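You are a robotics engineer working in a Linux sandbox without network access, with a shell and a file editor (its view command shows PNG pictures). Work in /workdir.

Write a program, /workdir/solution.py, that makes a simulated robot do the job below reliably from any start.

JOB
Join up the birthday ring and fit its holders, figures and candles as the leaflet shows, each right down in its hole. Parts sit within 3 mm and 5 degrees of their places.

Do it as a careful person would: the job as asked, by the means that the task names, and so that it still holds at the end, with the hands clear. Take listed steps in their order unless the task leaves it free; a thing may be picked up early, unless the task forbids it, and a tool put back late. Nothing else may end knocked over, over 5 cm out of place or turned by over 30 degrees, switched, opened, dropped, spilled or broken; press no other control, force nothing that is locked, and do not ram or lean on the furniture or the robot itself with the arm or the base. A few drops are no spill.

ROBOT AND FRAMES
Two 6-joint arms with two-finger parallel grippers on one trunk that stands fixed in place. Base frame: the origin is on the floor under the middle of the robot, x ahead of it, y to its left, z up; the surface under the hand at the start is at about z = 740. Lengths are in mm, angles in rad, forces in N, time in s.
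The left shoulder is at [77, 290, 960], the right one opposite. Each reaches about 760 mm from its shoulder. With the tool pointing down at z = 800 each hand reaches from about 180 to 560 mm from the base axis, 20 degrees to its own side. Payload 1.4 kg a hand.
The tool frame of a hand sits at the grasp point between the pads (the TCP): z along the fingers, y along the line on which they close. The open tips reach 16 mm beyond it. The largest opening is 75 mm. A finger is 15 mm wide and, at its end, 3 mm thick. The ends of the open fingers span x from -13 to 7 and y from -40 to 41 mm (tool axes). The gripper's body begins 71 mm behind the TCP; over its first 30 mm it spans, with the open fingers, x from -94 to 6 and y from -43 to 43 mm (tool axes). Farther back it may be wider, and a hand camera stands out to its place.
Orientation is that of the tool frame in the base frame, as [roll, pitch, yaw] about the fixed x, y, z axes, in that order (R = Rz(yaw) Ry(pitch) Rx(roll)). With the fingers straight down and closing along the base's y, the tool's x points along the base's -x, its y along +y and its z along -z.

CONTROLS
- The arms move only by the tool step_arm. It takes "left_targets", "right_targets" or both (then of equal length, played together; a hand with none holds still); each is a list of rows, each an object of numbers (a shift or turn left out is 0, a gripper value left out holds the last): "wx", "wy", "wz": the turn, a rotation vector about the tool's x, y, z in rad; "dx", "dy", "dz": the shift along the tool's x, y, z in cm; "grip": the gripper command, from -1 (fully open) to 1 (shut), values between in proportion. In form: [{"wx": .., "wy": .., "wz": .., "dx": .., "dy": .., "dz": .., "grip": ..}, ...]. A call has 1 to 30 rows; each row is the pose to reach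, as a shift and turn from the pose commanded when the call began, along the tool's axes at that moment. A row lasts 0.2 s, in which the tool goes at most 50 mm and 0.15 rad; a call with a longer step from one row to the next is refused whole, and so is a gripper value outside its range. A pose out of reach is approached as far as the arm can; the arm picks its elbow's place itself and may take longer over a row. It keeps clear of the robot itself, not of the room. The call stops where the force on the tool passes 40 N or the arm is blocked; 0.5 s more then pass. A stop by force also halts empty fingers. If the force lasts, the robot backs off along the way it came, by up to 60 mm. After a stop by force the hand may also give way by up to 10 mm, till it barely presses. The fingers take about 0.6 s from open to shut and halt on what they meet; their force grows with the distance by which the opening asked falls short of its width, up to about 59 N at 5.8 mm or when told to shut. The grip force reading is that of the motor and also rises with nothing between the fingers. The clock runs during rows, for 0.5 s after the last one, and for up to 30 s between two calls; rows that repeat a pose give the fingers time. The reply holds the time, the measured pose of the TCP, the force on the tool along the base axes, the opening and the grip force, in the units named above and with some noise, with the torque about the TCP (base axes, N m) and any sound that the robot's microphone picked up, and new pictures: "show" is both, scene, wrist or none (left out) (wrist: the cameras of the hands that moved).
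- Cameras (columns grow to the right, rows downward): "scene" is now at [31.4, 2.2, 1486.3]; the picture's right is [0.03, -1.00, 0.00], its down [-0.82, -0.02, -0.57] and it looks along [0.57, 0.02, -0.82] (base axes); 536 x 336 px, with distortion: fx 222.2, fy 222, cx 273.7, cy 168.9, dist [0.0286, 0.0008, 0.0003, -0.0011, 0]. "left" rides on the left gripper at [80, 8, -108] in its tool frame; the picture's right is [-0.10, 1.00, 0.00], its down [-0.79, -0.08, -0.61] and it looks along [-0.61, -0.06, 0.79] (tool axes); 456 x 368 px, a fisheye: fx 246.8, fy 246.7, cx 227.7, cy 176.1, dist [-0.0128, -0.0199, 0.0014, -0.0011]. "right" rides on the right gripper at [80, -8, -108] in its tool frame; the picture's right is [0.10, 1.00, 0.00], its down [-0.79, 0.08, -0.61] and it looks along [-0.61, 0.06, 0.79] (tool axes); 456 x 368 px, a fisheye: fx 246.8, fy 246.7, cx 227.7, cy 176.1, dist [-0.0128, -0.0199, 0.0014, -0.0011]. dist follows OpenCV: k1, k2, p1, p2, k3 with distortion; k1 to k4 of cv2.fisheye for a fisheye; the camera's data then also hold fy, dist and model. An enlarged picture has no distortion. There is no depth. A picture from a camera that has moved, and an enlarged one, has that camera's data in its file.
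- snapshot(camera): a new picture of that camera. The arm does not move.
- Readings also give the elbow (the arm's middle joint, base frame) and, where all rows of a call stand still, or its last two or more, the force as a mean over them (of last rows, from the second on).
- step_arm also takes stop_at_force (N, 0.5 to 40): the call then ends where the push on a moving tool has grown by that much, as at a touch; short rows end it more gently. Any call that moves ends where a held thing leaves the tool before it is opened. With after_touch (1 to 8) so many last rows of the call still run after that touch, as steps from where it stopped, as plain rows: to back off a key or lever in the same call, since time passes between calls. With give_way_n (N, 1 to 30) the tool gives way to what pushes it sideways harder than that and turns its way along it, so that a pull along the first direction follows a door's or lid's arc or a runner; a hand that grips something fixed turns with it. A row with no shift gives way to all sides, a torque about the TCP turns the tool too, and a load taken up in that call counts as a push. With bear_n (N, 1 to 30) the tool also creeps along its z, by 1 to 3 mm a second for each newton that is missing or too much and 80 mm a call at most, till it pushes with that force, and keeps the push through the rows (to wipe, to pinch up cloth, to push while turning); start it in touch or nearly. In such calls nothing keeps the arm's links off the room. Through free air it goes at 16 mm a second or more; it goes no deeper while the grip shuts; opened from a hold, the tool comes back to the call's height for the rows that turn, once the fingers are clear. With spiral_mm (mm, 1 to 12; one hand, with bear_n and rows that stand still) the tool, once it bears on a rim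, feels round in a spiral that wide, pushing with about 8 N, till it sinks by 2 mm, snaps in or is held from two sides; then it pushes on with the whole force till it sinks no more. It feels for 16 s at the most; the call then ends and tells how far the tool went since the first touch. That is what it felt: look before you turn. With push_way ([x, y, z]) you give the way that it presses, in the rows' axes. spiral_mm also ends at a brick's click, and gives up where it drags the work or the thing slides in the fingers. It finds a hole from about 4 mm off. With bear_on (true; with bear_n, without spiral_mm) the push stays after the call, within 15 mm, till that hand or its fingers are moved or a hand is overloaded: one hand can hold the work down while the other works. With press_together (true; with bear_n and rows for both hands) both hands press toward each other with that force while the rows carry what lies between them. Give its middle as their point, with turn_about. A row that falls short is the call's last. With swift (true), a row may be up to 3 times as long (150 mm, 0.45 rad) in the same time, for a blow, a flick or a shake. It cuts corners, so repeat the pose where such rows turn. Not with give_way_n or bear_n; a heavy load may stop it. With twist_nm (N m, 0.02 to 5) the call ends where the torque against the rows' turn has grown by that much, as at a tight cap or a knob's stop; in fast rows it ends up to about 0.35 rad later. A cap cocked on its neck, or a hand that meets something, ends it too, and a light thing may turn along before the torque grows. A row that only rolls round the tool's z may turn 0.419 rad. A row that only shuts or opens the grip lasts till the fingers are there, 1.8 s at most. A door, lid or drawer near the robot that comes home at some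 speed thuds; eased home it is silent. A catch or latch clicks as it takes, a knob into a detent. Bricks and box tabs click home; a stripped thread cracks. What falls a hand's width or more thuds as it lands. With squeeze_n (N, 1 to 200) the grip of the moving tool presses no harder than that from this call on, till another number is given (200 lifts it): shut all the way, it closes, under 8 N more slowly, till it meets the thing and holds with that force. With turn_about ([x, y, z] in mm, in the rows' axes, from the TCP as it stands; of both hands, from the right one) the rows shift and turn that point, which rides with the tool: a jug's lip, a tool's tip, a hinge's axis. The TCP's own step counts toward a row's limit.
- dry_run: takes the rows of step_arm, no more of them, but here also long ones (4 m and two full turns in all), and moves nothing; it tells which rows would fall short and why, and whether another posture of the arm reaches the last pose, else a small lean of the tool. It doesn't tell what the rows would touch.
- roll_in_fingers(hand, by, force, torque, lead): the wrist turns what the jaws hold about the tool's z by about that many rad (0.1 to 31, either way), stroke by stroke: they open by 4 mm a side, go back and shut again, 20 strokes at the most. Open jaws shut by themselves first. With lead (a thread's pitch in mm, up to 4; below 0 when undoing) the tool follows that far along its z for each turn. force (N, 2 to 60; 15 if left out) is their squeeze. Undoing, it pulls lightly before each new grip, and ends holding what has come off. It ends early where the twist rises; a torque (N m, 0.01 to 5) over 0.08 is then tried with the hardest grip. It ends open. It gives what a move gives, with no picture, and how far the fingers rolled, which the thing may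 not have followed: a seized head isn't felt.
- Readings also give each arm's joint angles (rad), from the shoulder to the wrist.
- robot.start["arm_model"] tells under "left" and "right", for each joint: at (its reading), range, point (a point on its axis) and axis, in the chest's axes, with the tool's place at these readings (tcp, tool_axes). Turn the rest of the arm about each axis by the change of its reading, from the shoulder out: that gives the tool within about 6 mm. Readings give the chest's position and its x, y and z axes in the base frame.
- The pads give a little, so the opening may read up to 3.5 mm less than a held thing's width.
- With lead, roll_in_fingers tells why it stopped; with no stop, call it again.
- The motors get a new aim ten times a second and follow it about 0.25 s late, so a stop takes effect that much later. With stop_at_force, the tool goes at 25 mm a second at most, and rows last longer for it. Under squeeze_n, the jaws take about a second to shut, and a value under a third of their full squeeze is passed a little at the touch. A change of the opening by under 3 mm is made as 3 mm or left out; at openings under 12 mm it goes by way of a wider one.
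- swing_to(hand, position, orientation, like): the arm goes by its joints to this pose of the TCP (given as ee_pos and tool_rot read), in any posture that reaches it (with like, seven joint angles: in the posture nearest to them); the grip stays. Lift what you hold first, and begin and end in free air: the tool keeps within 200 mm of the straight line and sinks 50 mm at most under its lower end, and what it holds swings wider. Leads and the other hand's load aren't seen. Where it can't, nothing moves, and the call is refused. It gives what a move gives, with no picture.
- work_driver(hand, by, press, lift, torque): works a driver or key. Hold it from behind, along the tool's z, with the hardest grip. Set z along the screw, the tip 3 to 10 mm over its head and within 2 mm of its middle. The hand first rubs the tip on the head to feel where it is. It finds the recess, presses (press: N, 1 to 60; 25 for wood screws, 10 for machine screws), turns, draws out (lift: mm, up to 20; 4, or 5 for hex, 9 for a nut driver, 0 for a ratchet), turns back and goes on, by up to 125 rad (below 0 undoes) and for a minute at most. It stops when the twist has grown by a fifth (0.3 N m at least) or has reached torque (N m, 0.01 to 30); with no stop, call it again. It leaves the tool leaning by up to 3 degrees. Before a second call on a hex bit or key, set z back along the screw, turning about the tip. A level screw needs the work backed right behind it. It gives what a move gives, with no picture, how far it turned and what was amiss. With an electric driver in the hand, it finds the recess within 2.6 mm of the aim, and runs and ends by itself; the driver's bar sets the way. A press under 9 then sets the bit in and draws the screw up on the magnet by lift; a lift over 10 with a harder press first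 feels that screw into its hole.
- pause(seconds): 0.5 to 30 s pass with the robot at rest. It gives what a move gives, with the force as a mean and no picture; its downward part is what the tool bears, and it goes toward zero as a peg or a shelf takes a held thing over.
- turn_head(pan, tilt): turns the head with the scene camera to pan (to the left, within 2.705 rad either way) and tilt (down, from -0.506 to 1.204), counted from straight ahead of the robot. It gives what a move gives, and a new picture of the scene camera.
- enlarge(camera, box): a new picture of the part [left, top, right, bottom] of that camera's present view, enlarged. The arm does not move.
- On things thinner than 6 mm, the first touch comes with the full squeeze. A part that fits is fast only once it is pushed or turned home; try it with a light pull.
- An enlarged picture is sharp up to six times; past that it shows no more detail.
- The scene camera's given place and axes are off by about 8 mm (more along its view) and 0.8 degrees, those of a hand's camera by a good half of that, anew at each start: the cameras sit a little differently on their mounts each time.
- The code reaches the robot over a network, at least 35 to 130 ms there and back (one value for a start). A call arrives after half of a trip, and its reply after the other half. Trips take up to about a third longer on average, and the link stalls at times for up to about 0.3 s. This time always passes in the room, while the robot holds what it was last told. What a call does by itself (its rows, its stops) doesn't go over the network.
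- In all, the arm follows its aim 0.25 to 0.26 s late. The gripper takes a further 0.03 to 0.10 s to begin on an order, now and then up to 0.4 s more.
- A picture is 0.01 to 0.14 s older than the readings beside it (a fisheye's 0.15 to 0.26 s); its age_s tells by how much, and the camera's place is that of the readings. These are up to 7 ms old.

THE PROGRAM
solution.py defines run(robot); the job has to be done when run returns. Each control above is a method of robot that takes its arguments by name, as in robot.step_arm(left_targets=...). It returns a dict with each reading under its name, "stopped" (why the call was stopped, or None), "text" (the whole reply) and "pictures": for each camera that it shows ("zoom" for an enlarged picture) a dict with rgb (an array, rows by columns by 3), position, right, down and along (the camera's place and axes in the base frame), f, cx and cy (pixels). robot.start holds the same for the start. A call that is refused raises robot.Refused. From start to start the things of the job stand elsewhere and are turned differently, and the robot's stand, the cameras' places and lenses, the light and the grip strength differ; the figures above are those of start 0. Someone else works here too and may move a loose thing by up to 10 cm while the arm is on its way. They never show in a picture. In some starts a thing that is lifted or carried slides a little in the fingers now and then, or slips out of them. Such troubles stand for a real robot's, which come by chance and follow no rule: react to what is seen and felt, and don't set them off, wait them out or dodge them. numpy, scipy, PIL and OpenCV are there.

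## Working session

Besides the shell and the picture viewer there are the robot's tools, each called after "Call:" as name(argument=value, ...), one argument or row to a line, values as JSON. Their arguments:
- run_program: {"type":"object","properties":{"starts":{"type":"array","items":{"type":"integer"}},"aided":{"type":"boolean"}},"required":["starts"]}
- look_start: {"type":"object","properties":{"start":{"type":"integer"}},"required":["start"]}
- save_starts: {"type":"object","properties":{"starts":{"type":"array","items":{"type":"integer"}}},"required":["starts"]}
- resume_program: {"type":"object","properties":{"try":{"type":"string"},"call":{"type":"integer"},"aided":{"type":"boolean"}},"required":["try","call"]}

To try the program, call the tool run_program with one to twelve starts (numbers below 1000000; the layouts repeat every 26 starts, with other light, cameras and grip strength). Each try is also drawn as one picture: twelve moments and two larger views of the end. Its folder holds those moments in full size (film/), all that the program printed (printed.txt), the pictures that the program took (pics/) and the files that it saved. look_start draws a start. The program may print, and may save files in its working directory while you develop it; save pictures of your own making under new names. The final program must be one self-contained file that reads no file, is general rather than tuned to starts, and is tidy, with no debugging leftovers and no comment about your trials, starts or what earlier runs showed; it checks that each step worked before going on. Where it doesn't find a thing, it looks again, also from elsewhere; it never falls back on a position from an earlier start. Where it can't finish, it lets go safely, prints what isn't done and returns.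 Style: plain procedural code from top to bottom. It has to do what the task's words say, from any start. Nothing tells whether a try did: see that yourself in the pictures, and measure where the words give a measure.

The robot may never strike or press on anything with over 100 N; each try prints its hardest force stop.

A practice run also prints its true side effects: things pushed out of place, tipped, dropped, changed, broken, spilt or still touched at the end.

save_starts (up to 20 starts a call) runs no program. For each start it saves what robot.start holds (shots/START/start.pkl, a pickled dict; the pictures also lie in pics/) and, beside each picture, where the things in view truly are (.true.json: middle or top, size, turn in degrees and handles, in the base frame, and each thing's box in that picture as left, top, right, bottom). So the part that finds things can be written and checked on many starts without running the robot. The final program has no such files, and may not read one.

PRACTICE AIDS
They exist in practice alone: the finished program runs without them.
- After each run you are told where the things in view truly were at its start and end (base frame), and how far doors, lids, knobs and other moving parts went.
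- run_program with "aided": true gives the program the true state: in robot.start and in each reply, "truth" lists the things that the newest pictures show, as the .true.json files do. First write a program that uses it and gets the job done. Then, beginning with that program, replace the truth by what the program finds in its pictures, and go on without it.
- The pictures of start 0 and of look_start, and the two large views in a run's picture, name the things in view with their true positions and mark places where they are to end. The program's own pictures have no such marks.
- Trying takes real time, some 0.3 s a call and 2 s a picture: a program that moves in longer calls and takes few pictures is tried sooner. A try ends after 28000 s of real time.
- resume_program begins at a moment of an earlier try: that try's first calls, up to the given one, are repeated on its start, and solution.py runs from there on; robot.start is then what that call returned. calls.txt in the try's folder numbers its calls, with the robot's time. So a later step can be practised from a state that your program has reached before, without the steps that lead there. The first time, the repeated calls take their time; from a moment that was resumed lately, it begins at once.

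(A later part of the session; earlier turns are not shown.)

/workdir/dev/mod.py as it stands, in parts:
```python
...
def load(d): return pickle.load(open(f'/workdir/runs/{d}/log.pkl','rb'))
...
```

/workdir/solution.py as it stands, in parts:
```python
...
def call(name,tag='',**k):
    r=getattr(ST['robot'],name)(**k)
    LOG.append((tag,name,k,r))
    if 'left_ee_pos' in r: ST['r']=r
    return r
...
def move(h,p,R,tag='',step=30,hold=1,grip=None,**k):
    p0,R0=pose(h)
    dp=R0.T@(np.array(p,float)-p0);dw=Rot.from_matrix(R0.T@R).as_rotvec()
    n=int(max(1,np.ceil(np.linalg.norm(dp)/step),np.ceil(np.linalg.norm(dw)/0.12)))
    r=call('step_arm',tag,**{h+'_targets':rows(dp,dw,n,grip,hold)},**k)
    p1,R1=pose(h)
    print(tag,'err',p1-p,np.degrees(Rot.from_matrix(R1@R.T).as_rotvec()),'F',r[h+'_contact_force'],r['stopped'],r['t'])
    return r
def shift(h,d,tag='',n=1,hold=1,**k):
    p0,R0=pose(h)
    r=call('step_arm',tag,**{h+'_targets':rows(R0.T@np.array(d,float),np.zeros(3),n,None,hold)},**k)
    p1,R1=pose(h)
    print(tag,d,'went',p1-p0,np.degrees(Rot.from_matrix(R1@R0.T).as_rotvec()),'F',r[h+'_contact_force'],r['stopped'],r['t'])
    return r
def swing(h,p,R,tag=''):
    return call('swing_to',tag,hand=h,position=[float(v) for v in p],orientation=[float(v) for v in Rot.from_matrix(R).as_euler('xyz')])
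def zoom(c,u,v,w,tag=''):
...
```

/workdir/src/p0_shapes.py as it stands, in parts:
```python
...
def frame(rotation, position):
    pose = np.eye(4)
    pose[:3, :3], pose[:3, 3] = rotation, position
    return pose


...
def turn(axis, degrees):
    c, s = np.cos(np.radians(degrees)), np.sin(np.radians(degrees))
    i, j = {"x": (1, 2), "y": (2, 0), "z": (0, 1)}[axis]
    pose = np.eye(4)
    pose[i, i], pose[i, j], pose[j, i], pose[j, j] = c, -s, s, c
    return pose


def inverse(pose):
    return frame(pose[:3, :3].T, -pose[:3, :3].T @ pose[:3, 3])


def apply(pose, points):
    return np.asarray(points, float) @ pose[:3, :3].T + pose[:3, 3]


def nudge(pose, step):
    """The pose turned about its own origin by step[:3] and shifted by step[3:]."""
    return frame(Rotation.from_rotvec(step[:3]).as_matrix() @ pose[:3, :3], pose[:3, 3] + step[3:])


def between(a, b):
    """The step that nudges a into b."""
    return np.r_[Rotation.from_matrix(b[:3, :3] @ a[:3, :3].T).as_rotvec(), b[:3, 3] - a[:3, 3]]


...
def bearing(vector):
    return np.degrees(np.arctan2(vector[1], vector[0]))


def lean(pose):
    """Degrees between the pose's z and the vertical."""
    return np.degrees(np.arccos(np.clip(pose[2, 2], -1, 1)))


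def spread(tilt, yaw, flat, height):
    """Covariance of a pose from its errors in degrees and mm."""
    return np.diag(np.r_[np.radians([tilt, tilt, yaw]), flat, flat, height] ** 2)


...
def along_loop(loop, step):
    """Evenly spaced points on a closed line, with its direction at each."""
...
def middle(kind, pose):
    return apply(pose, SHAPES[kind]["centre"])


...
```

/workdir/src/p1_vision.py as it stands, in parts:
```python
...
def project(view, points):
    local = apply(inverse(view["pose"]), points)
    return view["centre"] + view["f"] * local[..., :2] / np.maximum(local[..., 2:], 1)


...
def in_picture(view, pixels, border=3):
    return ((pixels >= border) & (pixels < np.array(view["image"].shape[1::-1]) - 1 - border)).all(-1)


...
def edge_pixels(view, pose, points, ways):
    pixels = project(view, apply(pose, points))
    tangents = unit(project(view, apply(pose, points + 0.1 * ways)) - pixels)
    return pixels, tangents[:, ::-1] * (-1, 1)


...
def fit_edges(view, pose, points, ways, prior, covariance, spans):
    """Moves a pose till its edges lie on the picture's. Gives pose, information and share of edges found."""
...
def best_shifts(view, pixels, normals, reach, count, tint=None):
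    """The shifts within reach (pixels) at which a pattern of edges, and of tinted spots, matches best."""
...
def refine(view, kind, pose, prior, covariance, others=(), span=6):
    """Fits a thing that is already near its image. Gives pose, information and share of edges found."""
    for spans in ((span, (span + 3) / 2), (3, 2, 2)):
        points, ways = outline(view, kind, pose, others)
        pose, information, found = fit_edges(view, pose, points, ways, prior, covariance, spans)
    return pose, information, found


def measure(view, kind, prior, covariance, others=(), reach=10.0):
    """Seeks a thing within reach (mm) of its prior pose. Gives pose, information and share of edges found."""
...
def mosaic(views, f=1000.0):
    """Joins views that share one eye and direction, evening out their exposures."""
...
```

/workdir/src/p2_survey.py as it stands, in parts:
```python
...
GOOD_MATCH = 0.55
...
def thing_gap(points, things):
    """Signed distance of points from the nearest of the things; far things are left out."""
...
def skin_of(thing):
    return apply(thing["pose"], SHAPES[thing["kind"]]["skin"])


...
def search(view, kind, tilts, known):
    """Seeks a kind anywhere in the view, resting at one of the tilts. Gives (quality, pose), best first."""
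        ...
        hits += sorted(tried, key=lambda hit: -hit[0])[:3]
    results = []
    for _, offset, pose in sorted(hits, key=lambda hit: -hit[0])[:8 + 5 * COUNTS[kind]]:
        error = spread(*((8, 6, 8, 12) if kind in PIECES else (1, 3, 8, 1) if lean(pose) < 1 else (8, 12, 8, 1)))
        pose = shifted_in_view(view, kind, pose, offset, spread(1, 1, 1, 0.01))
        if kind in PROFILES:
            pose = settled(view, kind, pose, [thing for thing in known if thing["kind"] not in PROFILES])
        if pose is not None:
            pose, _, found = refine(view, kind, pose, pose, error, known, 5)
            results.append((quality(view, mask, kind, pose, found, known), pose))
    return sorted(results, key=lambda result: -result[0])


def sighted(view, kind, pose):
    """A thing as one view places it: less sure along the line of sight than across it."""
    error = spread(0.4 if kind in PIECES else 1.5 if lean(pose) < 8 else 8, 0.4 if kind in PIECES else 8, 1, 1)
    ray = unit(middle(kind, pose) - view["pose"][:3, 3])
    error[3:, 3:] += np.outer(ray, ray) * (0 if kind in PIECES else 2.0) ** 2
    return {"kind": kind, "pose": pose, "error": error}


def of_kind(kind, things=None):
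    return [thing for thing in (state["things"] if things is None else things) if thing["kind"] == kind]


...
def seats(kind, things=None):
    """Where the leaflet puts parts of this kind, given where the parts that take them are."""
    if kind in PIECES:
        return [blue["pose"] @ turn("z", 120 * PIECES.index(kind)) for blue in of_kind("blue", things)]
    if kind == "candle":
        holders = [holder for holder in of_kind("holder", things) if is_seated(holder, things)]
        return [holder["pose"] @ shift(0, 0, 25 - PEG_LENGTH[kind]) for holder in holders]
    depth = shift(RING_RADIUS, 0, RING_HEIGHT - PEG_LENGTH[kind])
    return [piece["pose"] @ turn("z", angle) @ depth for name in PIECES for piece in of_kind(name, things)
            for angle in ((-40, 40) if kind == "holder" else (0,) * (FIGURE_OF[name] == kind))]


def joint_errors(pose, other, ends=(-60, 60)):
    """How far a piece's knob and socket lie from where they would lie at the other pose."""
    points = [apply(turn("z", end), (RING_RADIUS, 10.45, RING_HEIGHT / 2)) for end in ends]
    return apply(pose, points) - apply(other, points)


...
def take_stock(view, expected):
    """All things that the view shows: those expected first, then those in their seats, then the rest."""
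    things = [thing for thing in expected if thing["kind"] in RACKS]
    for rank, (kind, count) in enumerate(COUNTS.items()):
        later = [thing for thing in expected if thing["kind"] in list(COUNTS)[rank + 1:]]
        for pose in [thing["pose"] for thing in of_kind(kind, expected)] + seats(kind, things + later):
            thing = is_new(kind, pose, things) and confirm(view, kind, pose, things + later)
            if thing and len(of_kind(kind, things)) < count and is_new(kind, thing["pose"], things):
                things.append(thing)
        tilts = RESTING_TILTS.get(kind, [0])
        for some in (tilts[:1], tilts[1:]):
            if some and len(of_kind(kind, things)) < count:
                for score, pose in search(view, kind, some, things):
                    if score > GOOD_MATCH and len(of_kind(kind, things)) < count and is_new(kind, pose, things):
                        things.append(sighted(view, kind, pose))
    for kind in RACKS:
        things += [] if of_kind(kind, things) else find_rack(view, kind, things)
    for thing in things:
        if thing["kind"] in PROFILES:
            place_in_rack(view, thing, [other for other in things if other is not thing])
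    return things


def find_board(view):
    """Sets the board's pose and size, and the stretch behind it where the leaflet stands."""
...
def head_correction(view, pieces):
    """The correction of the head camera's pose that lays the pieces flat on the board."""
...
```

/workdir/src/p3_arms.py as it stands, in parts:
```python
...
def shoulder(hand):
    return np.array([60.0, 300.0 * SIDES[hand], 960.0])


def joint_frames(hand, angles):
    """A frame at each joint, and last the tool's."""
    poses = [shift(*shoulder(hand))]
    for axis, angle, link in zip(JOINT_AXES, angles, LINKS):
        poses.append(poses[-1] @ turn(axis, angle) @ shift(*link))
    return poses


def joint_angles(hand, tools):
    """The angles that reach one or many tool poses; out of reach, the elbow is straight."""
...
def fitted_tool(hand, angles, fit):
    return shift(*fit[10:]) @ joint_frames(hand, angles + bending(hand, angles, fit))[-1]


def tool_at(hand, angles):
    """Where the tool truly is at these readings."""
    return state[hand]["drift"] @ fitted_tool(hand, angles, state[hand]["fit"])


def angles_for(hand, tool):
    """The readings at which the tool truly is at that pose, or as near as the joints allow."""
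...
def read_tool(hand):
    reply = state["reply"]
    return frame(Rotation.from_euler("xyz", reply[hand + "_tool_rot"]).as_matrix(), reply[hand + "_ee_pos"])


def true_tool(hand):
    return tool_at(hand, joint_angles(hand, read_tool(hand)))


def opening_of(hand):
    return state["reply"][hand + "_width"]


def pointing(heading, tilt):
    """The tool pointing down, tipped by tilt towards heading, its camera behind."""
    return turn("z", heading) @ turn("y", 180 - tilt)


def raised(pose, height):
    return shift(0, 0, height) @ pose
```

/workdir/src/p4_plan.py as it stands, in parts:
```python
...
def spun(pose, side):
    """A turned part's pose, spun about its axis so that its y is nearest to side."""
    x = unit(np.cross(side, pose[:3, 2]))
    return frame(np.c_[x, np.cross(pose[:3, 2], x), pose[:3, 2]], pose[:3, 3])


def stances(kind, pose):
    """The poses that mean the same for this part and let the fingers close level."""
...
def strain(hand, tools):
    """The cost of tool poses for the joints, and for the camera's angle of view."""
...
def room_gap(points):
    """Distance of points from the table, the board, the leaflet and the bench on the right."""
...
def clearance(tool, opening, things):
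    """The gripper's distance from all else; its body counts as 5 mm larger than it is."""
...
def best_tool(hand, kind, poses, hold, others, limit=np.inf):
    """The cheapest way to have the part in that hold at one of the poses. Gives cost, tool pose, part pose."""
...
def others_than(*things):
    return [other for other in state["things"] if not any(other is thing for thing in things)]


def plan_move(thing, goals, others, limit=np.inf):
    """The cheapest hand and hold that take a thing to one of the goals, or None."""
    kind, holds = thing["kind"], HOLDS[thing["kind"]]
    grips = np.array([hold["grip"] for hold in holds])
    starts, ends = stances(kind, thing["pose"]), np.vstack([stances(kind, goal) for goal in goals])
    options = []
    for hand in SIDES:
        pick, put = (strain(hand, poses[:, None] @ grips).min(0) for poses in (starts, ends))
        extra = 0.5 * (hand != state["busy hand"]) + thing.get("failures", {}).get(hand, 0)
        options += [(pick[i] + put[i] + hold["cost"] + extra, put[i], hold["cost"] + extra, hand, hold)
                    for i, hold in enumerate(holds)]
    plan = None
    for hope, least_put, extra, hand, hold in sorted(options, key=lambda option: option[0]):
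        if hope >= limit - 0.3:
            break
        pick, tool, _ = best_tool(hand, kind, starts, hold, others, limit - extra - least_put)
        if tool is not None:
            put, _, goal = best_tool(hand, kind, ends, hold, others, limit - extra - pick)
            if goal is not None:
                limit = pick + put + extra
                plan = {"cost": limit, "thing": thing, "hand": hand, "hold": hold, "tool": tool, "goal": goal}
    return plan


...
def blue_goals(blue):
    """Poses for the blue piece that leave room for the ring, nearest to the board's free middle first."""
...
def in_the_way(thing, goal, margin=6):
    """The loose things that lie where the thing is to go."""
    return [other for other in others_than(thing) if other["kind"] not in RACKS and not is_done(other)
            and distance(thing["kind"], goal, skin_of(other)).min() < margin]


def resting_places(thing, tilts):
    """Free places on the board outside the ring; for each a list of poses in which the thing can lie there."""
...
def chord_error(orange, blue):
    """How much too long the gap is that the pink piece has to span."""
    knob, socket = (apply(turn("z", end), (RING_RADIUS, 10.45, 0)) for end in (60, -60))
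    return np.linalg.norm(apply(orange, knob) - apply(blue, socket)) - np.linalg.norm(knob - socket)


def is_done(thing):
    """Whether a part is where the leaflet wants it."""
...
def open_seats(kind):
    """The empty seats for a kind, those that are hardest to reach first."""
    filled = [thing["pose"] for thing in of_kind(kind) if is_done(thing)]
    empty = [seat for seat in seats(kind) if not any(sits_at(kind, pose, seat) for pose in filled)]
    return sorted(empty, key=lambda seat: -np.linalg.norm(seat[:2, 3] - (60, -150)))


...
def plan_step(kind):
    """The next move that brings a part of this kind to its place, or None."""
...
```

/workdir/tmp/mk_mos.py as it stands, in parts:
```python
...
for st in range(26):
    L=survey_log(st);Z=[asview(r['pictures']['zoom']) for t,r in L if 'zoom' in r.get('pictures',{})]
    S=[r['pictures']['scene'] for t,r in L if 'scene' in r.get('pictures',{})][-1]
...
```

```bash
cd /workdir; cat > src/p5_robot.py <<'E'


# ---------------------------------------------------------------- moving
# A step that goes wrong raises RuntimeError; the main loop then takes stock and goes on from there.

PARKING = {"left": shift(60, 560, 1030) @ pointing(75, 0), "right": shift(215, -440, 1050) @ pointing(-30, 0)}
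# A tremble of about the joints' dead band, in degrees, lets them settle free of their friction.
TREMBLE = np.array([0.2, 0.5, -0.4, 0.4, 0.3, 0.3])


def call(name, **arguments):
    reply = getattr(state["robot"], name)(**arguments)
    if "left_ee_pos" in reply:
        state["reply"] = reply
    return reply


def commanded(hand):
    return joint_angles(hand, state[hand]["command"])


def play(hand, path):
    """Takes the arm through a list of joint angles, one row each."""
    arm = state[hand]
    for first in range(0, len(path), 30):
        poses = [joint_frames(hand, angles)[-1] for angles in path[first:first + 30]]
        steps = [between(np.eye(4), inverse(arm["command"]) @ pose) * (1, 1, 1, 0.1, 0.1, 0.1) for pose in poses]
        rows = [dict(zip(("wx", "wy", "wz", "dx", "dy", "dz"), step.tolist())) for step in steps]
        stopped = call("step_arm", **{hand + "_targets": rows})["stopped"]
        arm["command"] = read_tool(hand) if stopped else poses[-1]
        if stopped:
            raise RuntimeError(f"the {hand} arm was stopped: {stopped}")


def trembling(start, end, rows):
    """Joint angles from start to end in so many rows, with a tremble that then dies away."""
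    path = np.vstack([np.linspace(start, end, rows + 1)[1:], [end] * 10])
    sizes = np.r_[np.full(rows, 1.6), np.linspace(1.7, 0.4, 9), 0] * (-1) ** np.arange(rows + 10)
    return list(path + np.outer(sizes, TREMBLE))


def gap_between(hand, a, b):
    """The turn (degrees) and the shift of the tool between two sets of joint angles."""
    step = between(joint_frames(hand, a)[-1], joint_frames(hand, b)[-1])
    return np.degrees(np.linalg.norm(step[:3])), np.linalg.norm(step[3:])


def ease(hand, tool, pace=6.0):
    """A short, exact move, at pace mm a row."""
    start, end = commanded(hand), angles_for(hand, tool)
    angle, length = gap_between(hand, start, end)
    play(hand, trembling(start, end, int(max(length / pace, angle / 2)) + 1))


def smooth_leg(hand, marks):
    """Rows along a line of joint angles that start and end gently."""
    gaps = np.array([gap_between(hand, a, b) for a, b in zip(marks, marks[1:])])
    times = np.r_[0, np.cumsum((gaps / (5.2, 36)).max(1) + 1e-6)]
    count = int(times[-1] + 2.5)
    speeds = np.minimum(1, np.minimum(np.arange(count) + 0.5, count - np.arange(count) - 0.5) / 1.5)
    moments = np.cumsum(speeds) / speeds.sum() * times[-1]
    return list(np.array([np.interp(moments, times, joint) for joint in np.transpose(marks)]).T)


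def free_passage(hand, angles):
    """Whether the gripper and what it holds are well clear of all else at these angles."""
    tool, held = tool_at(hand, angles), state["held"] if hand == state["busy hand"] else None
    others = others_than(held)
    if held is not None:
        skin = apply(tool @ held["in hand"], SHAPES[held["kind"]]["skin"])
        if min(room_gap(skin).min(), thing_gap(skin, others).min()) < 14:
            return False
    return clearance(tool, opening_of(hand), others) > 14


def column(hand, tool, top):
    """Joint angles from a tool pose straight up to the height top."""
    rise = max(top - tool[2, 3], 0)
    return [angles_for(hand, raised(tool, height)) for height in np.linspace(0, rise, int(rise / 20) + 2)]


def travel(hand, tool):
    """Up, across as low as is safe, and down to a tool pose in free air."""
    arm = state[hand]
    arm["drift"] = np.eye(4)
    start = tool_at(hand, commanded(hand))
    for top in np.arange(min(start[2, 3], tool[2, 3]), 1060, 15):
        up, down = column(hand, start, top), column(hand, tool, top)[::-1]
        angle, length = gap_between(hand, up[-1], down[0])
        across = np.linspace(up[-1], down[0], int(max(length / 14, angle / 5, np.ptp([up[-1], down[0]], axis=0).max() / 6)) + 2)
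        if all(free_passage(hand, angles) for angles in across[np.argsort(np.arange(len(across)) % 4)]):
            break
    path = [row for leg in (up, across, down) if np.ptp(leg, axis=0).max() > 0.05 for row in smooth_leg(hand, leg)]
    play(hand, path + trembling(down[-1], down[-1], 1))
    if np.linalg.norm(read_tool(hand)[:3, 3] - arm["command"][:3, 3]) > 3.5:
        arm["command"] = read_tool(hand)
        ease(hand, tool)


def park(hand):
    """Lifts the hand and takes it out of the head camera's view and of the other arm's way."""
    arm, pose = state[hand], PARKING[hand]
    arm["drift"] = np.eye(4)
    if np.linalg.norm(read_tool(hand)[:3, 3] - pose[:3, 3]) < 30:
        return
    start = tool_at(hand, commanded(hand))
    if start[2, 3] < 940:
        play(hand, smooth_leg(hand, column(hand, start, 990)))
    marks = np.linspace(commanded(hand), joint_angles(hand, pose), 20)
    play(hand, smooth_leg(hand, marks))
    call("swing_to", hand=hand, position=pose[:3, 3].tolist(),
         orientation=Rotation.from_matrix(pose[:3, :3]).as_euler("xyz").tolist())
    arm["command"] = pose


def open_to(hand, opening):
    if abs(opening_of(hand) - opening) > 3:
        call("step_arm", **{hand + "_targets": [{"grip": float(np.clip(1 - opening / 37.5, -1, 1))}]})


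# ---------------------------------------------------------------- looking

HEAD_AIM = {"pan": 0.3, "tilt": 1.0}
WORK_AREA = (150, -420), (720, 820)
# The outer edge of a finger on the camera's side, as (y from the pad, z).
FINGER_EDGE = np.array([(0, 15.7), (2.2, 15.7), (3.2, 14.5), (7.6, -11), (20.4, -42)])


def as_view(picture):
    axes = Rotation.from_matrix(np.transpose([picture["right"], picture["down"], picture["along"]]))
    return {"image": cv2.GaussianBlur(np.asarray(picture["rgb"], np.float32), (0, 0), 0.7), "f": picture["f"],
            "centre": np.array([picture["cx"], picture["cy"]]), "pose": frame(axes.as_matrix(), picture["position"])}


def enlarged(camera, low, high):
    return as_view(call("enlarge", camera=camera, box=np.r_[low, high].astype(int).tolist())["pictures"]["zoom"])


def head_view():
    """A sharp picture of the work area, joined from enlarged ones."""
    whole = as_view(call("turn_head", **HEAD_AIM)["pictures"]["scene"])
    (near, right), (far, left) = WORK_AREA
    pixels = project(whole, [(x, y, BOARD_Z) for x in np.linspace(near, far, 20) for y in np.linspace(right, left, 40)])
    size = np.array(whole["image"].shape[1::-1])
    pixels = np.clip(pixels, 1, size - 2)
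    tile = np.array([116, 73])
    views = [enlarged("scene", pixels.min(0), pixels.max(0))]
    for top in np.arange(pixels[:, 1].min(), pixels[:, 1].max() - 20, tile[1] - 6):
        band = pixels[(pixels[:, 1] > top + 8) & (pixels[:, 1] < top + tile[1] - 8), 0]
        count = int(np.ceil((np.ptp(band) - 20) / (tile[0] - 6)))
        for centre in (band.min() + band.max()) / 2 + (np.arange(count) - (count - 1) / 2) * (tile[0] - 6):
            low = np.clip((centre - tile[0] / 2, top), 0, size - tile)
            views.append(enlarged("scene", low, low + tile))
    return mosaic(views)


def survey():
    """Parks the arms and maps all things anew with the head camera."""
    for hand in sorted(SIDES, key=lambda hand: hand != state["busy hand"]):
        park(hand)
    view = head_view()
    expected = state["things"]
    if state["held"] is not None:
        state["held"]["pose"] = true_tool(state["busy hand"]) @ state["held"]["in hand"]
    if "head" not in state:
        if not find_board(view):
            raise RuntimeError("the board is not in sight")
        best = [(kind, *result) for kind in PIECES for result in search(view, kind, [0], [])[:1]]
        expected = [sighted(view, kind, pose) for kind, score, pose in best if score > 0.75]
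        state["head"] = head_correction(view, expected)
        find_board(dict(view, pose=state["head"] @ view["pose"]))
        for piece in expected:
            piece["pose"] = shifted_to_level(state["head"] @ view["pose"], state["head"] @ piece["pose"])
    view["pose"] = state["head"] @ view["pose"]
    state["things"] = take_stock(view, expected)


def shifted_to_level(camera, pose):
    eye, point = camera[:3, 3], apply(pose, (74, 0, 0))
    return shift(*(eye - point) * (BOARD_Z - point[2]) / (eye[2] - point[2])) @ pose


def hand_view(hand, points=None):
    """A picture of the hand's camera, enlarged to the points, or else a wide one."""
    arm = state[hand]
    centre, half = arm["lens"]["centre"], 150
    if points is not None:
        local = apply(inverse(true_tool(hand) @ arm["mount"]), points)
        radius = np.hypot(local[:, 0], local[:, 1]) + 1e-6
        offsets = np.clip(arm["lens"]["f"] * local[:, :2] * (np.arctan2(radius, local[:, 2]) / radius)[:, None], -155, 155)
        centre, half = centre + (offsets.min(0) + offsets.max(0)) / 2, max(np.ptp(offsets, axis=0).max() / 2 + 10, 40)
    view = enlarged(hand, np.maximum(centre - half, 0), np.minimum(centre + half, arm["lens"]["image"].shape[1::-1]))
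    view["angles"] = joint_angles(hand, view["pose"] @ inverse(arm["given mount"]))
    aim_view(hand, view)
    return view


def aim_view(hand, view):
    tool = tool_at(hand, view["angles"])
    view["pose"], view["gripper"] = tool @ state[hand]["mount"], (tool, opening_of(hand))


def fit_mount(hand, view):
    """Finds from the open fingers in a view where the camera truly sits on the gripper."""
    arm = state[hand]
    line, way = along_loop(FINGER_EDGE, 0.7)
    count = int(np.linalg.norm(np.diff(FINGER_EDGE, axis=0), axis=1).sum() / 0.7)
    line, way = line[:count] + (opening_of(hand) / 2, 0), way[:count]
    to_camera = inverse(arm["given mount"])
    points = apply(to_camera, np.vstack([np.c_[np.full(count, 6.5), line * (side, 1)] for side in (-1, 1)]))
    ways = np.vstack([np.c_[np.zeros(count), way * (side, 1)] for side in (-1, 1)]) @ to_camera[:3, :3].T
    plain = dict(view, pose=np.eye(4))
    fits = []
    for _, offset in best_shifts(plain, *edge_pixels(plain, np.eye(4), points, ways), view["f"] / 10, 4):
        start = shift(*offset * points[:, 2].mean() / view["f"], 0)
        fits.append(fit_edges(plain, start, points, ways, np.eye(4), spread(0.5, 0.5, 5, 5), (10, 8, 6, 4, 3, 2, 2)))
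    pose, _, found = max(fits, key=lambda fit: fit[2])
    if found > arm["mount found"]:
        arm["mount"], arm["mount found"] = arm["given mount"] @ inverse(pose), found
        aim_view(hand, view)


def locate(hand, view, thing, reach=8.0):
    """Measures a thing in a hand's view, and shares the surprise between its pose and the arm's errors."""
    arm, kind, pose = state[hand], thing["kind"], thing["pose"]
    fitted = fitted_tool(hand, view["angles"], arm["fit"])
    slopes = np.transpose([between(pose, fitted_tool(hand, view["angles"], arm["fit"] + step) @ inverse(fitted) @ pose)
                           for step in 0.01 * np.eye(len(USUAL_FIT))]) / 0.01
    arm_error = slopes @ arm["fit error"] @ slopes.T + JOINT_PLAY
    error = arm_error + thing["error"]
    reach += min(2.5 * np.sqrt(np.diag(error)[3:].max()), 30)
    seen, information, found = measure(view, kind, pose, 4 * error, others_than(thing), reach)
    if found < GOOD_MATCH:
        return False
    miss = between(seen, pose)
    weight = information @ np.linalg.inv(np.eye(6) + error @ information)
    trust = min(1.0, (15 / max(miss @ weight @ miss, 1e-9)) ** 2)
    thing["pose"] = nudge(seen, trust * arm_error @ weight @ miss)
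    tool = thing["pose"] @ inverse(seen) @ view["gripper"][0]
    if np.allclose(arm["drift"], np.eye(4)):
        gain = trust * arm["fit error"] @ slopes.T @ weight
        arm["fit"] = arm["fit"] + gain @ miss
        arm["fit error"] = arm["fit error"] - gain @ slopes @ arm["fit error"]
    arm["drift"] = tool @ inverse(fitted_tool(hand, view["angles"], arm["fit"]))
    aim_view(hand, view)
    return True


def relocate(view, thing, error, reach):
    """Measures a thing in a view whose pose is taken as true."""
    pose, _, found = measure(view, thing["kind"], thing["pose"], error, others_than(thing), reach)
    if found >= GOOD_MATCH:
        thing["pose"] = pose
    return found >= GOOD_MATCH


def lookout(hand, point, swerve=0.0, tilts=range(-20, 41, 10)):
    """A tool pose high above the things, from which the camera sees the point; None if there is none."""
    heading = bearing(point - shoulder(hand)) + swerve
    tools = np.array([shift(*point) @ pointing(heading, tilt) @ shift(90, 0, -110) for tilt in tilts])
    tools[:, 2, 3] = np.maximum(tools[:, 2, 3], 900)
    costs = strain(hand, tools)
    return tools[costs.argmin()] if np.isfinite(costs.min()) else None


def calibrate(hand):
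    """Learns the arm's errors from a few wide views of things that the head camera has placed."""
    arm = state[hand]
    open_to(hand, 75)
    unique = [thing for kind in (*FIGURE_OF.values(), *PIECES) for thing in of_kind(kind)]
    figures = [thing for thing in unique if thing["kind"] in PROFILES] or unique
    centre = np.median([middle(thing["kind"], thing["pose"]) for thing in figures], axis=0)
    spots = [(centre, 0), (apply(state["board"], (0, 0, 20)), 25 * SIDES[hand]), (centre - (110, 0, 20), -25 * SIDES[hand])]
    for tool in (lookout(hand, point, swerve) for point, swerve in spots):
        if tool is not None:
            travel(hand, tool)
            view = hand_view(hand)
            fit_mount(hand, view)
            for thing in unique + of_kind("holder") + of_kind("candle")[::2]:
                known = arm["sightings"] >= 2 or COUNTS[thing["kind"]] == 1
                if known and in_picture(view, project(view, middle(thing["kind"], thing["pose"])), 25):
                    arm["drift"] = np.eye(4)
                    aim_view(hand, view)
                    arm["sightings"] += locate(hand, view, thing, 4)
    if arm["sightings"] < 3 or arm["mount found"] < GOOD_MATCH:
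        raise RuntimeError(f"the {hand} hand's camera could not be calibrated")
    arm["ready"] = True
E
cat > src/p6_job.py <<'E'


# ---------------------------------------------------------------- picking and placing

def take_turn(hand):
    """Gives the table to one arm."""
    if hand != state["busy hand"]:
        park(state["busy hand"])
        state["busy hand"] = hand
    if not state[hand]["ready"]:
        calibrate(hand)


def surround(things, margin):
    """Points that span the things, and a margin around them."""
    skin = np.vstack([skin_of(thing)[::3] for thing in things])
    return np.vstack([skin + margin * way for way in (*np.eye(3)[:2], *-np.eye(3)[:2])])


def tool_for(kind, pose, grip, near):
    """The tool pose that has a part at that pose in that grip, turned like the tool pose near."""
    return (spun(pose, (near @ inverse(grip))[:3, 1]) if kind in PROFILES else pose) @ grip


def headroom(thing, tool):
    """How far the tool has to rise till its fingertips are above the thing."""
    return max(skin_of(thing)[:, 2].max() - tool[2, 3] + 16, 10) + 12


def pick(plan):
    hand, thing, hold, tool = plan["hand"], plan["thing"], plan["hold"], plan["tool"]
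    kind = thing["kind"]
    open_to(hand, hold["opening"])
    travel(hand, raised(tool, headroom(thing, tool)))
    for attempt in range(5):
        if not locate(hand, hand_view(hand, surround([thing], 8 if attempt else 16)), thing, 4 if attempt else 8):
            raise RuntimeError(f"the {kind} is not where it was")
        planned, tool = tool, tool_for(kind, thing["pose"], hold["grip"], tool)
        if np.linalg.norm(tool[:3, 3] - planned[:3, 3]) > 10 or clearance(tool, hold["opening"], state["things"]) < 0:
            raise RuntimeError(f"the {kind} lies otherwise than was planned for")
        if np.linalg.norm(true_tool(hand)[:3, 3] - tool[:3, 3]) < 0.9 + 0.25 * attempt:
            break
        ease(hand, tool, 10)
    in_hand = inverse(true_tool(hand)) @ thing["pose"]
    call("step_arm", squeeze_n=40 if kind in PIECES else 18, **{hand + "_targets": [{"grip": 1}]})
    if not -4.5 < opening_of(hand) - hold["width"] < 3:
        open_to(hand, hold["opening"])
        raise RuntimeError(f"the fingers did not close well on the {kind}")
    thing.update({"in hand": spun(in_hand, (0, 1, 0)) if kind in PROFILES else in_hand, "hold": hold})
    state["held"] = thing
    ease(hand, raised(tool, 24), 5)
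    check_grip(hand)


def check_grip(hand):
    if opening_of(hand) < 5:
        kind, state["held"] = state["held"]["kind"], None
        raise RuntimeError(f"the {kind} slipped out of the fingers")


def see_held(hand, view):
    """Measures how the held part sits in the fingers."""
    thing, tool = state["held"], view["gripper"][0]
    check_grip(hand)
    for error, reach in ((spread(4, 4, 3, 3), 6), (spread(15, 15, 8, 8), 18)):
        thing["pose"] = tool @ thing["in hand"]
        if relocate(view, thing, error, reach):
            thing["in hand"] = inverse(tool) @ thing["pose"]
            return
    raise RuntimeError(f"the {thing['kind']} does not show in the fingers")


def hosts_of(kind, goal):
    """The things that take a part at its goal: ring pieces, and for a candle then its holder."""
    if kind in PIECES:
        return [piece for name in PIECES[:PIECES.index(kind)] for piece in of_kind(name)]
    groups = [[piece for name in PIECES for piece in of_kind(name)]] + [of_kind("holder")] * (kind == "candle")
    return [min(group, key=lambda host: np.linalg.norm(middle(host["kind"], host["pose"]) - goal[:3, 3])) for group in groups]


def exact_goal(kind, goal):
    """The seat nearest to goal; for the last piece, the pose that suits both of its joints."""
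    seat = min(seats(kind), key=lambda seat: np.linalg.norm(seat[:3, 3] - goal[:3, 3]), default=None)
    if seat is None or np.linalg.norm(seat[:3, 3] - goal[:3, 3]) > 25:
        raise RuntimeError(f"the place for the {kind} has moved")
    if kind in PIECES:
        seat = frame(turn("z", bearing(seat[:3, 0]))[:3, :3], seat[:3, 3]) if False else seat
    if kind == "pink":
        socket, knob = (apply(turn("z", end), (RING_RADIUS, 10.45, 0)) for end in (-60, 60))
        ends = np.array([apply(of_kind("orange")[0]["pose"], knob), apply(seat, knob)])
        seat = seat @ turn("z", bearing(seat[:3, :3].T @ (ends[1] - ends[0])) - bearing(knob - socket))
        seat = shift(*ends.mean(0) - apply(seat, (socket + knob) / 2)) @ seat
    return seat


def see_hosts(hand, view, hosts):
    """Measures the things that are to take the held part."""
    shown = [np.sum(in_picture(view, project(view, skin_of(host)))) * (host["kind"] in PIECES) for host in hosts]
    first = hosts[int(np.argmax(shown))]
    if not locate(hand, view, first, 5):
        raise RuntimeError(f"the {first['kind']} piece is not where it was")
    for host in hosts:
        error = spread(0.5, 1.5, 2, 0.7) if host["kind"] in PIECES else spread(1, 1, 1.2, 0.3)
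        if host is not first and not relocate(view, host, error, 4):
            raise RuntimeError(f"the {host['kind']} is not where it was")


def offset_from(kind, pose, goal):
    """How far a part's pegs or joints lie beside their goal, and above it."""
    if kind in PIECES:
        errors = joint_errors(pose, goal) @ goal[:3, :3]
        return np.linalg.norm(errors[:, :2], axis=1).max(), errors[:, 2].max()
    error = apply(inverse(goal), pose[:3, 3])
    return np.hypot(error[0], error[1]), error[2]


def work_view(hand, thing, goal):
    """A view of a part and of what lies around its goal."""
    if thing["kind"] in PIECES:
        return hand_view(hand)
    return hand_view(hand, np.vstack([surround([thing], 6), apply(goal, np.c_[arc((0, 0), 48, 0, 330, 12), np.full(12, 5)])]))


def held_tool(hand, goal):
    """The tool pose that brings the held part to goal."""
    thing = state["held"]
    tool = tool_for(thing["kind"], goal, inverse(thing["in hand"]), true_tool(hand))
    reached = tool_at(hand, angles_for(hand, tool))
    if np.linalg.norm(between(tool, reached) * (60, 60, 60, 1, 1, 1)) > 1.5 or clearance(tool, opening_of(hand), others_than(thing)) < -3:
        raise RuntimeError(f"the {thing['kind']} can't be brought there as it is held")
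    return tool


def insert(hand, goal):
    """Steers the held part over its seat by sight and lowers it, till it is right down."""
    thing = state["held"]
    kind = thing["kind"]
    hosts, depth = hosts_of(kind, goal), PEG_LENGTH.get(kind, RING_HEIGHT)
    aim, blocks, hovers, presses = None, 0, 0, 0
    while blocks < 7 and hovers < 8 and presses < 5:
        thing["pose"] = true_tool(hand) @ thing["in hand"]
        view = work_view(hand, thing, goal)
        see_hosts(hand, view, hosts)
        see_held(hand, view)
        goal = exact_goal(kind, goal)
        beside, above = offset_from(kind, thing["pose"], goal)
        if above < depth - 2.5:
            if above < 1.2 and (kind != "orange" or abs(chord_error(thing["pose"], hosts[0]["pose"])) < 0.4 + 0.15 * presses):
                return goal
            aim, presses = -1.5 - 1.5 * presses * (above > 1.2), presses + 1
        elif aim is not None and aim < depth:
            aim, blocks, hovers = depth + 3, blocks + 1, 0
        elif aim is not None and beside < 0.5 + 0.2 * hovers:
            aim = depth - 6
        else:
            aim, hovers = depth + 3, hovers + 1
        ease(hand, held_tool(hand, goal @ shift(0, 0, aim)), 3 if aim < depth else 6)
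    raise RuntimeError(f"the {kind} did not go into its place")


def set_down(hand, goal):
    """Lowers the held part until the board bears it."""
    thing = state["held"]
    thing["pose"] = true_tool(hand) @ thing["in hand"]
    see_held(hand, hand_view(hand, surround([thing], 8)))
    for height in (4, -2, -5, -8):
        tool = held_tool(hand, raised(goal, height))
        ease(hand, tool, 5)
        if true_tool(hand)[2, 3] > tool[2, 3] + 1.5 and height < 0:
            break


def let_go(hand):
    """Takes the load off, opens the fingers and lifts them clear."""
    thing = state["held"]
    tool = true_tool(hand)
    thing["pose"] = tool @ thing["in hand"]
    play(hand, [angles_for(hand, tool)])
    open_to(hand, thing["hold"]["opening"])
    state["held"] = None
    thing["error"] = spread(0.4, 0.4, 1, 1) if thing["kind"] in PIECES else spread(2, 8, 1.5, 1.5)
    ease(hand, raised(tool, headroom(thing, tool)), 8)


def place(plan):
    hand, thing, goal = plan["hand"], plan["thing"], plan["goal"]
    kind = thing["kind"]
    resting = kind == "blue" or plan.get("rest")
    tool = tool_for(kind, goal, inverse(thing["in hand"]), goal @ plan["hold"]["grip"])
    travel(hand, raised(tool, 16 + (0 if resting else PEG_LENGTH.get(kind, RING_HEIGHT))))
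    if resting:
        set_down(hand, goal)
    else:
        goal = insert(hand, goal)
    let_go(hand)
    view = work_view(hand, thing, goal)
    if not resting:
        see_hosts(hand, view, hosts_of(kind, goal))
    if not relocate(view, thing, spread(3, 3, 2, 2), 6):
        raise RuntimeError(f"the {kind} did not stay where it was put")


def plan_held():
    """Where the part in the fingers goes next: to its seat if it is its turn, else to a resting place."""
    hand, thing = state["busy hand"], state["held"]
    kind, others = thing["kind"], others_than(thing)
    hold = dict(thing["hold"], grip=inverse(thing["in hand"]))
    targets = []
    if kind == missing_steps()[0] and thing.get("tries", 0) < 2:
        targets = [(goals, False) for goals in ([blue_goals(thing)] if kind == "blue" else [[seat] for seat in open_seats(kind)])
                   if goals and not in_the_way(thing, goals[0])]
    targets += [(poses, True) for tilt in RESTING_TILTS.get(kind, [0]) for poses in resting_places(thing, [tilt])]
    thing["tries"] = thing.get("tries", 0) + 1
    for goals, rest in targets:
        goal = best_tool(hand, kind, np.vstack([stances(kind, goal) for goal in goals]), hold, others)[2]
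        if goal is not None:
            return {"thing": thing, "hand": hand, "hold": hold, "goal": goal, "rest": rest}
    return None


def work():
    """Moves parts, in the leaflet's order, as long as there is one that can be moved."""
    for _ in range(60):
        missing = missing_steps()
        if state["held"] is not None:
            plan = plan_held()
        else:
            plan = plan_step(missing[0]) if missing else None
        if plan is None:
            return
        take_turn(plan["hand"])
        if state["held"] is None:
            pick(plan)
        place(plan)


def set_up(robot):
    state.clear()
    state.update({"robot": robot, "reply": robot.start, "things": [], "held": None, "busy hand": "left"})
    for hand in SIDES:
        lens = as_view(call("snapshot", camera=hand)["pictures"][hand])
        mount = inverse(read_tool(hand)) @ lens["pose"]
        state[hand] = {"fit": USUAL_FIT, "fit error": np.diag(FIT_SPREAD ** 2), "drift": np.eye(4),
                       "command": read_tool(hand), "lens": lens, "given mount": mount, "mount": mount,
                       "mount found": 0.0, "sightings": 0, "ready": False}


def run(robot):
    set_up(robot)
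    for _ in range(ROUNDS):
        try:
            survey()
            if not missing_steps():
                break
            work()
        except (RuntimeError, robot.Refused) as trouble:
            print(f"Taking stock again: {trouble}")
    missing = missing_steps()
    print("Not done: " + ", ".join(missing) if missing else "The ring is complete.")


ROUNDS = 12
E
python3 - <<'E'
p='/workdir/src/p2_survey.py';s=open(p).read()
s=s.replace('''    things = [thing for thing in expected if thing["kind"] in RACKS]
''','''    things = [thing for thing in expected if thing["kind"] in RACKS or thing is state["held"]]
''')
s=s.replace('''        if thing["kind"] in PROFILES:
            place_in_rack''','''        if thing["kind"] in PROFILES and thing is not state["held"]:
            place_in_rack''')
s=s.replace('''            pose, _, found = refine(view, kind, pose, pose, error, known, 5)
''','''            pose, _, found = refine(view, kind, pose, pose, error, known, 5)
            if kind in PIECES and 0.4 < found < 0.9:
                pose, _, found = refine(view, kind, pose, pose, error, known, 8)
''')
open(p,'w').write(s)
p='/workdir/src/p6_job.py';s=open(p).read()
s=s.replace('''    if kind in PIECES:
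        seat = frame(turn("z", bearing(seat[:3, 0]))[:3, :3], seat[:3, 3]) if False else seat
''','')
open(p,'w').write(s)
E
cat > dev/trace.py <<'E'


# ================= development trace (never part of the final program)
import pickle, time, traceback
np.set_printoptions(precision=2, suppress=True, linewidth=200)
TR = {"n": 0, "log": [], "out": open("trace.txt", "w"), "truth": None}
def tprint(*a):
    print("%6.1f" % state["reply"]["t"], *a, file=TR["out"], flush=True)
def _wrap(name, after=None, before=None):
    fn = globals()[name]
    def w(*a, **k):
        b = before(*a, **k) if before else None
        r = fn(*a, **k)
        if after: after(r, b, *a, **k)
        return r
    globals()[name] = w
def _called(r, b, name, **k):
    TR["n"] += 1
    if r.get("truth"): TR["truth"] = r["truth"]
    TR["log"].append((TR["n"], name, {q: v for q, v in k.items() if not q.endswith("targets")}, {q: v for q, v in r.items() if q not in ("pictures", "text")}))
    if r.get("stopped"): tprint("STOPPED", name, r["stopped"])
    if "ound" in r.get("text", ""): tprint("SOUND", [l for l in r["text"].split("\n") if "ound" in l])
_wrap("call", _called)
def _slim(t): return {k: (v.copy() if hasattr(v, "copy") else v) for k, v in t.items() if k in ("kind", "pose", "error", "in hand")}
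def _save_view(tag, view):
    v = {k: x for k, x in view.items() if k not in ("maps", "hsv", "image")}
    v["jpg"] = cv2.imencode(".jpg", np.clip(view["image"], 0, 255).astype(np.uint8), [1, 96])[1]
    v.update(things=[_slim(t) for t in state["things"]], n=TR["n"], tag=tag, truth=TR["truth"], world={k: state.get(k) for k in ("board", "board size", "leaflet")})
    TR.setdefault("views", []).append(v); return v
def _hv(r, b, hand, *a): r["rec"] = _save_view(hand, r); r["rec"]["fits"] = []; r["rec"]["arm"] = {k: np.copy(x) for k, x in state[hand].items() if k != "lens"}
_wrap("hand_view", _hv)
def _measured(r, b, view, kind, prior, cov, others=(), reach=10.0):
    if "rec" in view:
        view["rec"]["fits"].append(dict(kind=kind, prior=prior, cov=cov, reach=reach, pose=r[0], found=r[2], info=r[1], cam=view["pose"], gripper=view["gripper"], others=[_slim(t) for t in others]))
        d = between(prior, r[0]); sd = np.sqrt(np.diag(np.linalg.inv(r[1] + np.linalg.inv(cov))))
        tprint(f"   #{TR['n']} see {kind} f={view['f']:.0f} found {r[2]:.2f} d", np.r_[np.degrees(d[:3]), d[3:]].round(1), "sd", np.r_[np.degrees(sd[:3]), sd[3:]].round(1))
_wrap("measure", _measured)
_wrap("head_view", lambda r, b: TR.update(head=r))
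def _surveyed(r, b):
    _save_view("head", TR["head"]); tprint("SURVEY", len(state["things"]), "missing", missing_steps(), [(t["kind"][:3], *t["pose"][:3, 3].round().astype(int).tolist(), int(lean(t["pose"]))) for t in state["things"] if not is_done(t)]); _dump()
_wrap("survey", _surveyed)
_wrap("fit_mount", lambda r, b, hand, view: tprint("mount", hand, "%.2f" % state[hand]["mount found"], (between(state[hand]["given mount"], state[hand]["mount"]) * (57.3, 57.3, 57.3, 1, 1, 1)).round(2)))
_wrap("calibrate", lambda r, b, hand: tprint("CAL", hand, state[hand]["sightings"], state[hand]["fit"]))
def _tl(T): return int(np.degrees(np.arctan2(-T[2, 0], -T[2, 2])))
_wrap("pick", lambda r, b, p: tprint("  picked, width", opening_of(p["hand"])), lambda p: tprint(f"PICK #{TR['n']}", p["thing"]["kind"], p["hand"], p["thing"]["pose"][:3, 3].round(), "tilt", _tl(p["tool"]), "cost %.1f" % p["cost"], "rest" * bool(p.get("rest"))))
_wrap("place", lambda r, b, p: (tprint("  placed; done:", is_done(p["thing"]), "off", np.round(offset_from(p["thing"]["kind"], p["thing"]["pose"], min(seats(p["thing"]["kind"]) or [p["goal"]], key=lambda s: np.linalg.norm(s[:3, 3] - p["goal"][:3, 3]))), 2), "lean %.1f" % lean(p["thing"]["pose"])), _dump()), lambda p: tprint(f"PLACE #{TR['n']}", p["thing"]["kind"], p["goal"][:3, 3].round(), "tilt", _tl(p["goal"] @ p["hold"]["grip"])))
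def _off(r, b, kind, pose, goal):
    if state["held"] is not None: tprint("  offset beside %.2f above %.2f" % r, joint_errors(pose, goal).ravel().round(1) if kind in PIECES else (pose[:3, 3] - goal[:3, 3]).round(1), "tilt %.1f" % lean(inverse(goal) @ pose), "chord %.2f" % chord_error((pose if kind == "orange" else of_kind("orange")[0]["pose"]), of_kind("blue")[0]["pose"]) if kind in PIECES[1:] else "")
_wrap("offset_from", _off)
_wrap("ease", lambda r, b, hand, tool, *a: tprint("  ease", (tool[:3, 3] - b[:3, 3]).round(1), "err", (true_tool(hand)[:3, 3] - tool[:3, 3]).round(1), "F", state["reply"][hand + "_contact_force"]), lambda hand, *a: true_tool(hand))
_wrap("travel", lambda r, b, hand, tool: tprint("  travel to", tool[:3, 3].round(), "err", (true_tool(hand)[:3, 3] - tool[:3, 3]).round(1)))
def _dump(): pickle.dump((TR["log"], TR.get("views", []), {h: {k: x for k, x in state[h].items() if k != "lens"} for h in SIDES}), open("trace.pkl", "wb"))
_print = print
def print(*a, **k):
    _print(*a, **k)
    if "file" not in k: tprint("!!", *a)
_run = run
def run(robot):
    try: _run(robot)
    except BaseException: print(traceback.format_exc()[-900:])
    _dump(); _print("t", state["reply"]["t"], "calls", TR["n"])
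E
cat > mk.sh <<'E'
#!/bin/bash
# mk.sh dev [extra.py] | mk.sh final
cd /workdir
if [ "$1" = final ]; then cat src/p*.py > solution.py; else cat src/p*.py dev/trace.py $2 > solution.py; fi
python3 -c "import ast;ast.parse(open('solution.py').read())" && wc -l solution.py
E
chmod +x mk.sh
cat > tmp/x.py <<'E'
ROUNDS = 2
_ms = missing_steps
def missing_steps(): return [k for k in _ms() if k in PIECES]
E
./mk.sh dev tmp/x.py
```

```text
1766 solution.py
```

Call:
run_program(
  starts=[1,5],
)

```text
start 1: the program ran to its end; ended at 9 s after 8 calls; force stops 0; side effects: none; picture: runs/013_start1/film.png
truly, at the start (base frame, mm): blue ring piece middle [427.0, 141.0, 758.0], turned -90.0 degrees; orange ring piece middle [523.0, 467.0, 758.0], turned -24.0 degrees; pink ring piece middle [307.0, 489.0, 758.0], turned -51.0 degrees; candle holder middle [347.0, -68.0, 760.0], turned 65.0 degrees; birthday candle middle [483.0, -24.0, 792.0], turned -90.0 degrees; candle holder middle [320.0, -119.0, 760.0], turned -16.0 degrees; birthday candle middle [483.0, -64.0, 792.0], turned -90.0 degrees; candle holder middle [324.0, -240.0, 760.0], turned 167.0 degrees; birthday candle middle [483.0, -104.0, 792.0], turned -90.0 degrees; candle holder middle [265.0, -50.0, 760.0], turned -90.0 degrees; birthday candle middle [484.0, -144.0, 792.0], turned -90.0 degrees; candle holder middle [265.0, -125.0, 760.0], turned -90.0 degrees; birthday candle middle [484.0, -184.0, 792.0], turned -90.0 degrees; candle holder middle [264.0, -180.0, 760.0], turned 67.0 degrees; birthday candle middle [484.0, -224.0, 792.0], turned -90.0 degrees; toadstool figure middle [440.0, -134.0, 777.0], turned -17.0 degrees
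truly, at the end (base frame, mm): blue ring piece middle [427.0, 141.0, 758.0], turned -90.0 degrees; orange ring piece middle [523.0, 467.0, 758.0], turned -24.0 degrees; pink ring piece middle [307.0, 489.0, 758.0], turned -51.0 degrees; candle holder middle [347.0, -68.0, 760.0], turned 65.0 degrees; birthday candle middle [483.0, -24.0, 792.0], turned -90.0 degrees; candle holder middle [320.0, -119.0, 760.0], turned -16.0 degrees; birthday candle middle [483.0, -64.0, 792.0], turned -90.0 degrees; candle holder middle [324.0, -240.0, 760.0], turned 167.0 degrees; birthday candle middle [483.0, -104.0, 792.0], turned -90.0 degrees; candle holder middle [265.0, -50.0, 760.0], turned -90.0 degrees; birthday candle middle [484.0, -144.0, 792.0], turned -90.0 degrees; candle holder middle [265.0, -125.0, 760.0], turned -90.0 degrees; birthday candle middle [484.0, -184.0, 792.0], turned -90.0 degrees; candle holder middle [264.0, -180.0, 760.0], turned 67.0 degrees; birthday candle middle [484.0, -224.0, 792.0], turned -90.0 degrees; toadstool figure middle [440.0, -134.0, 777.0], turned -17.0 degrees
Taking stock again: it found no way there; nothing moved
Taking stock again: it found no way there; nothing moved
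Not done: blue, orange, pink
t 9.1 calls 6

start 5: the program ran to its end; ended at 9 s after 8 calls; force stops 0; side effects: none; picture: runs/013_start5/film.png
truly, at the start (base frame, mm): blue ring piece middle [430.0, 205.0, 758.0], turned -90.0 degrees; orange ring piece middle [504.0, 549.0, 758.0], turned 14.0 degrees; pink ring piece middle [270.0, 541.0, 758.0], turned 68.0 degrees; candle holder middle [335.0, 15.0, 760.0], turned -90.0 degrees; birthday candle middle [485.0, 40.0, 792.0], turned -90.0 degrees; candle holder middle [335.0, -60.0, 760.0], turned -90.0 degrees; birthday candle middle [485.0, 0.0, 792.0], turned -90.0 degrees; candle holder middle [335.0, -135.0, 760.0], turned -90.0 degrees; birthday candle middle [485.0, -40.0, 792.0], turned -90.0 degrees; candle holder middle [267.0, 15.0, 760.0], turned -90.0 degrees; birthday candle middle [485.0, -80.0, 792.0], turned -90.0 degrees; candle holder middle [267.0, -60.0, 760.0], turned -90.0 degrees; birthday candle middle [485.0, -120.0, 792.0], turned -90.0 degrees; candle holder middle [267.0, -135.0, 760.0], turned -90.0 degrees; birthday candle middle [485.0, -160.0, 792.0], turned -90.0 degrees; toadstool figure middle [410.0, -60.0, 777.0], turned -90.0 degrees
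truly, at the end (base frame, mm): blue ring piece middle [430.0, 205.0, 758.0], turned -90.0 degrees; orange ring piece middle [504.0, 549.0, 758.0], turned 14.0 degrees; pink ring piece middle [270.0, 541.0, 758.0], turned 68.0 degrees; candle holder middle [335.0, 15.0, 760.0], turned -90.0 degrees; birthday candle middle [485.0, 40.0, 792.0], turned -90.0 degrees; candle holder middle [335.0, -60.0, 760.0], turned -90.0 degrees; birthday candle middle [485.0, 0.0, 792.0], turned -90.0 degrees; candle holder middle [335.0, -135.0, 760.0], turned -90.0 degrees; birthday candle middle [485.0, -40.0, 792.0], turned -90.0 degrees; candle holder middle [267.0, 15.0, 760.0], turned -90.0 degrees; birthday candle middle [485.0, -80.0, 792.0], turned -90.0 degrees; candle holder middle [267.0, -60.0, 760.0], turned -90.0 degrees; birthday candle middle [485.0, -120.0, 792.0], turned -90.0 degrees; candle holder middle [267.0, -135.0, 760.0], turned -90.0 degrees; birthday candle middle [485.0, -160.0, 792.0], turned -90.0 degrees; toadstool figure middle [410.0, -60.0, 777.0], turned -90.0 degrees
Taking stock again: it found no way there; nothing moved
Taking stock again: it found no way there; nothing moved
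Not done: blue, orange, pink
t 9.2 calls 6
```

```bash
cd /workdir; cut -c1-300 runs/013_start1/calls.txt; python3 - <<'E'
import pickle
L=pickle.load(open('/workdir/runs/013_start1/trace.pkl','rb'))[0]
for n,name,k,r in L: print(n,name,k,r['left_ee_pos'],r['left_tool_rot'],r['left_joint angles'],r['right_ee_pos'])
E
wc -l src/*
```

```text
1 0.1 s snapshot
2 0.1 s snapshot
3 4.9 s step_arm
4 5.7 s swing_to
5 8.1 s step_arm
6 9.1 s step_arm
  264 src/p0_shapes.py
  248 src/p1_vision.py
  276 src/p2_survey.py
   98 src/p3_arms.py
  269 src/p4_plan.py
  287 src/p5_robot.py
  260 src/p6_job.py
 1702 totalTraceback (most recent call last):
  File "<stdin>", line 3, in <module>
KeyError: 'left_ee_pos'
```

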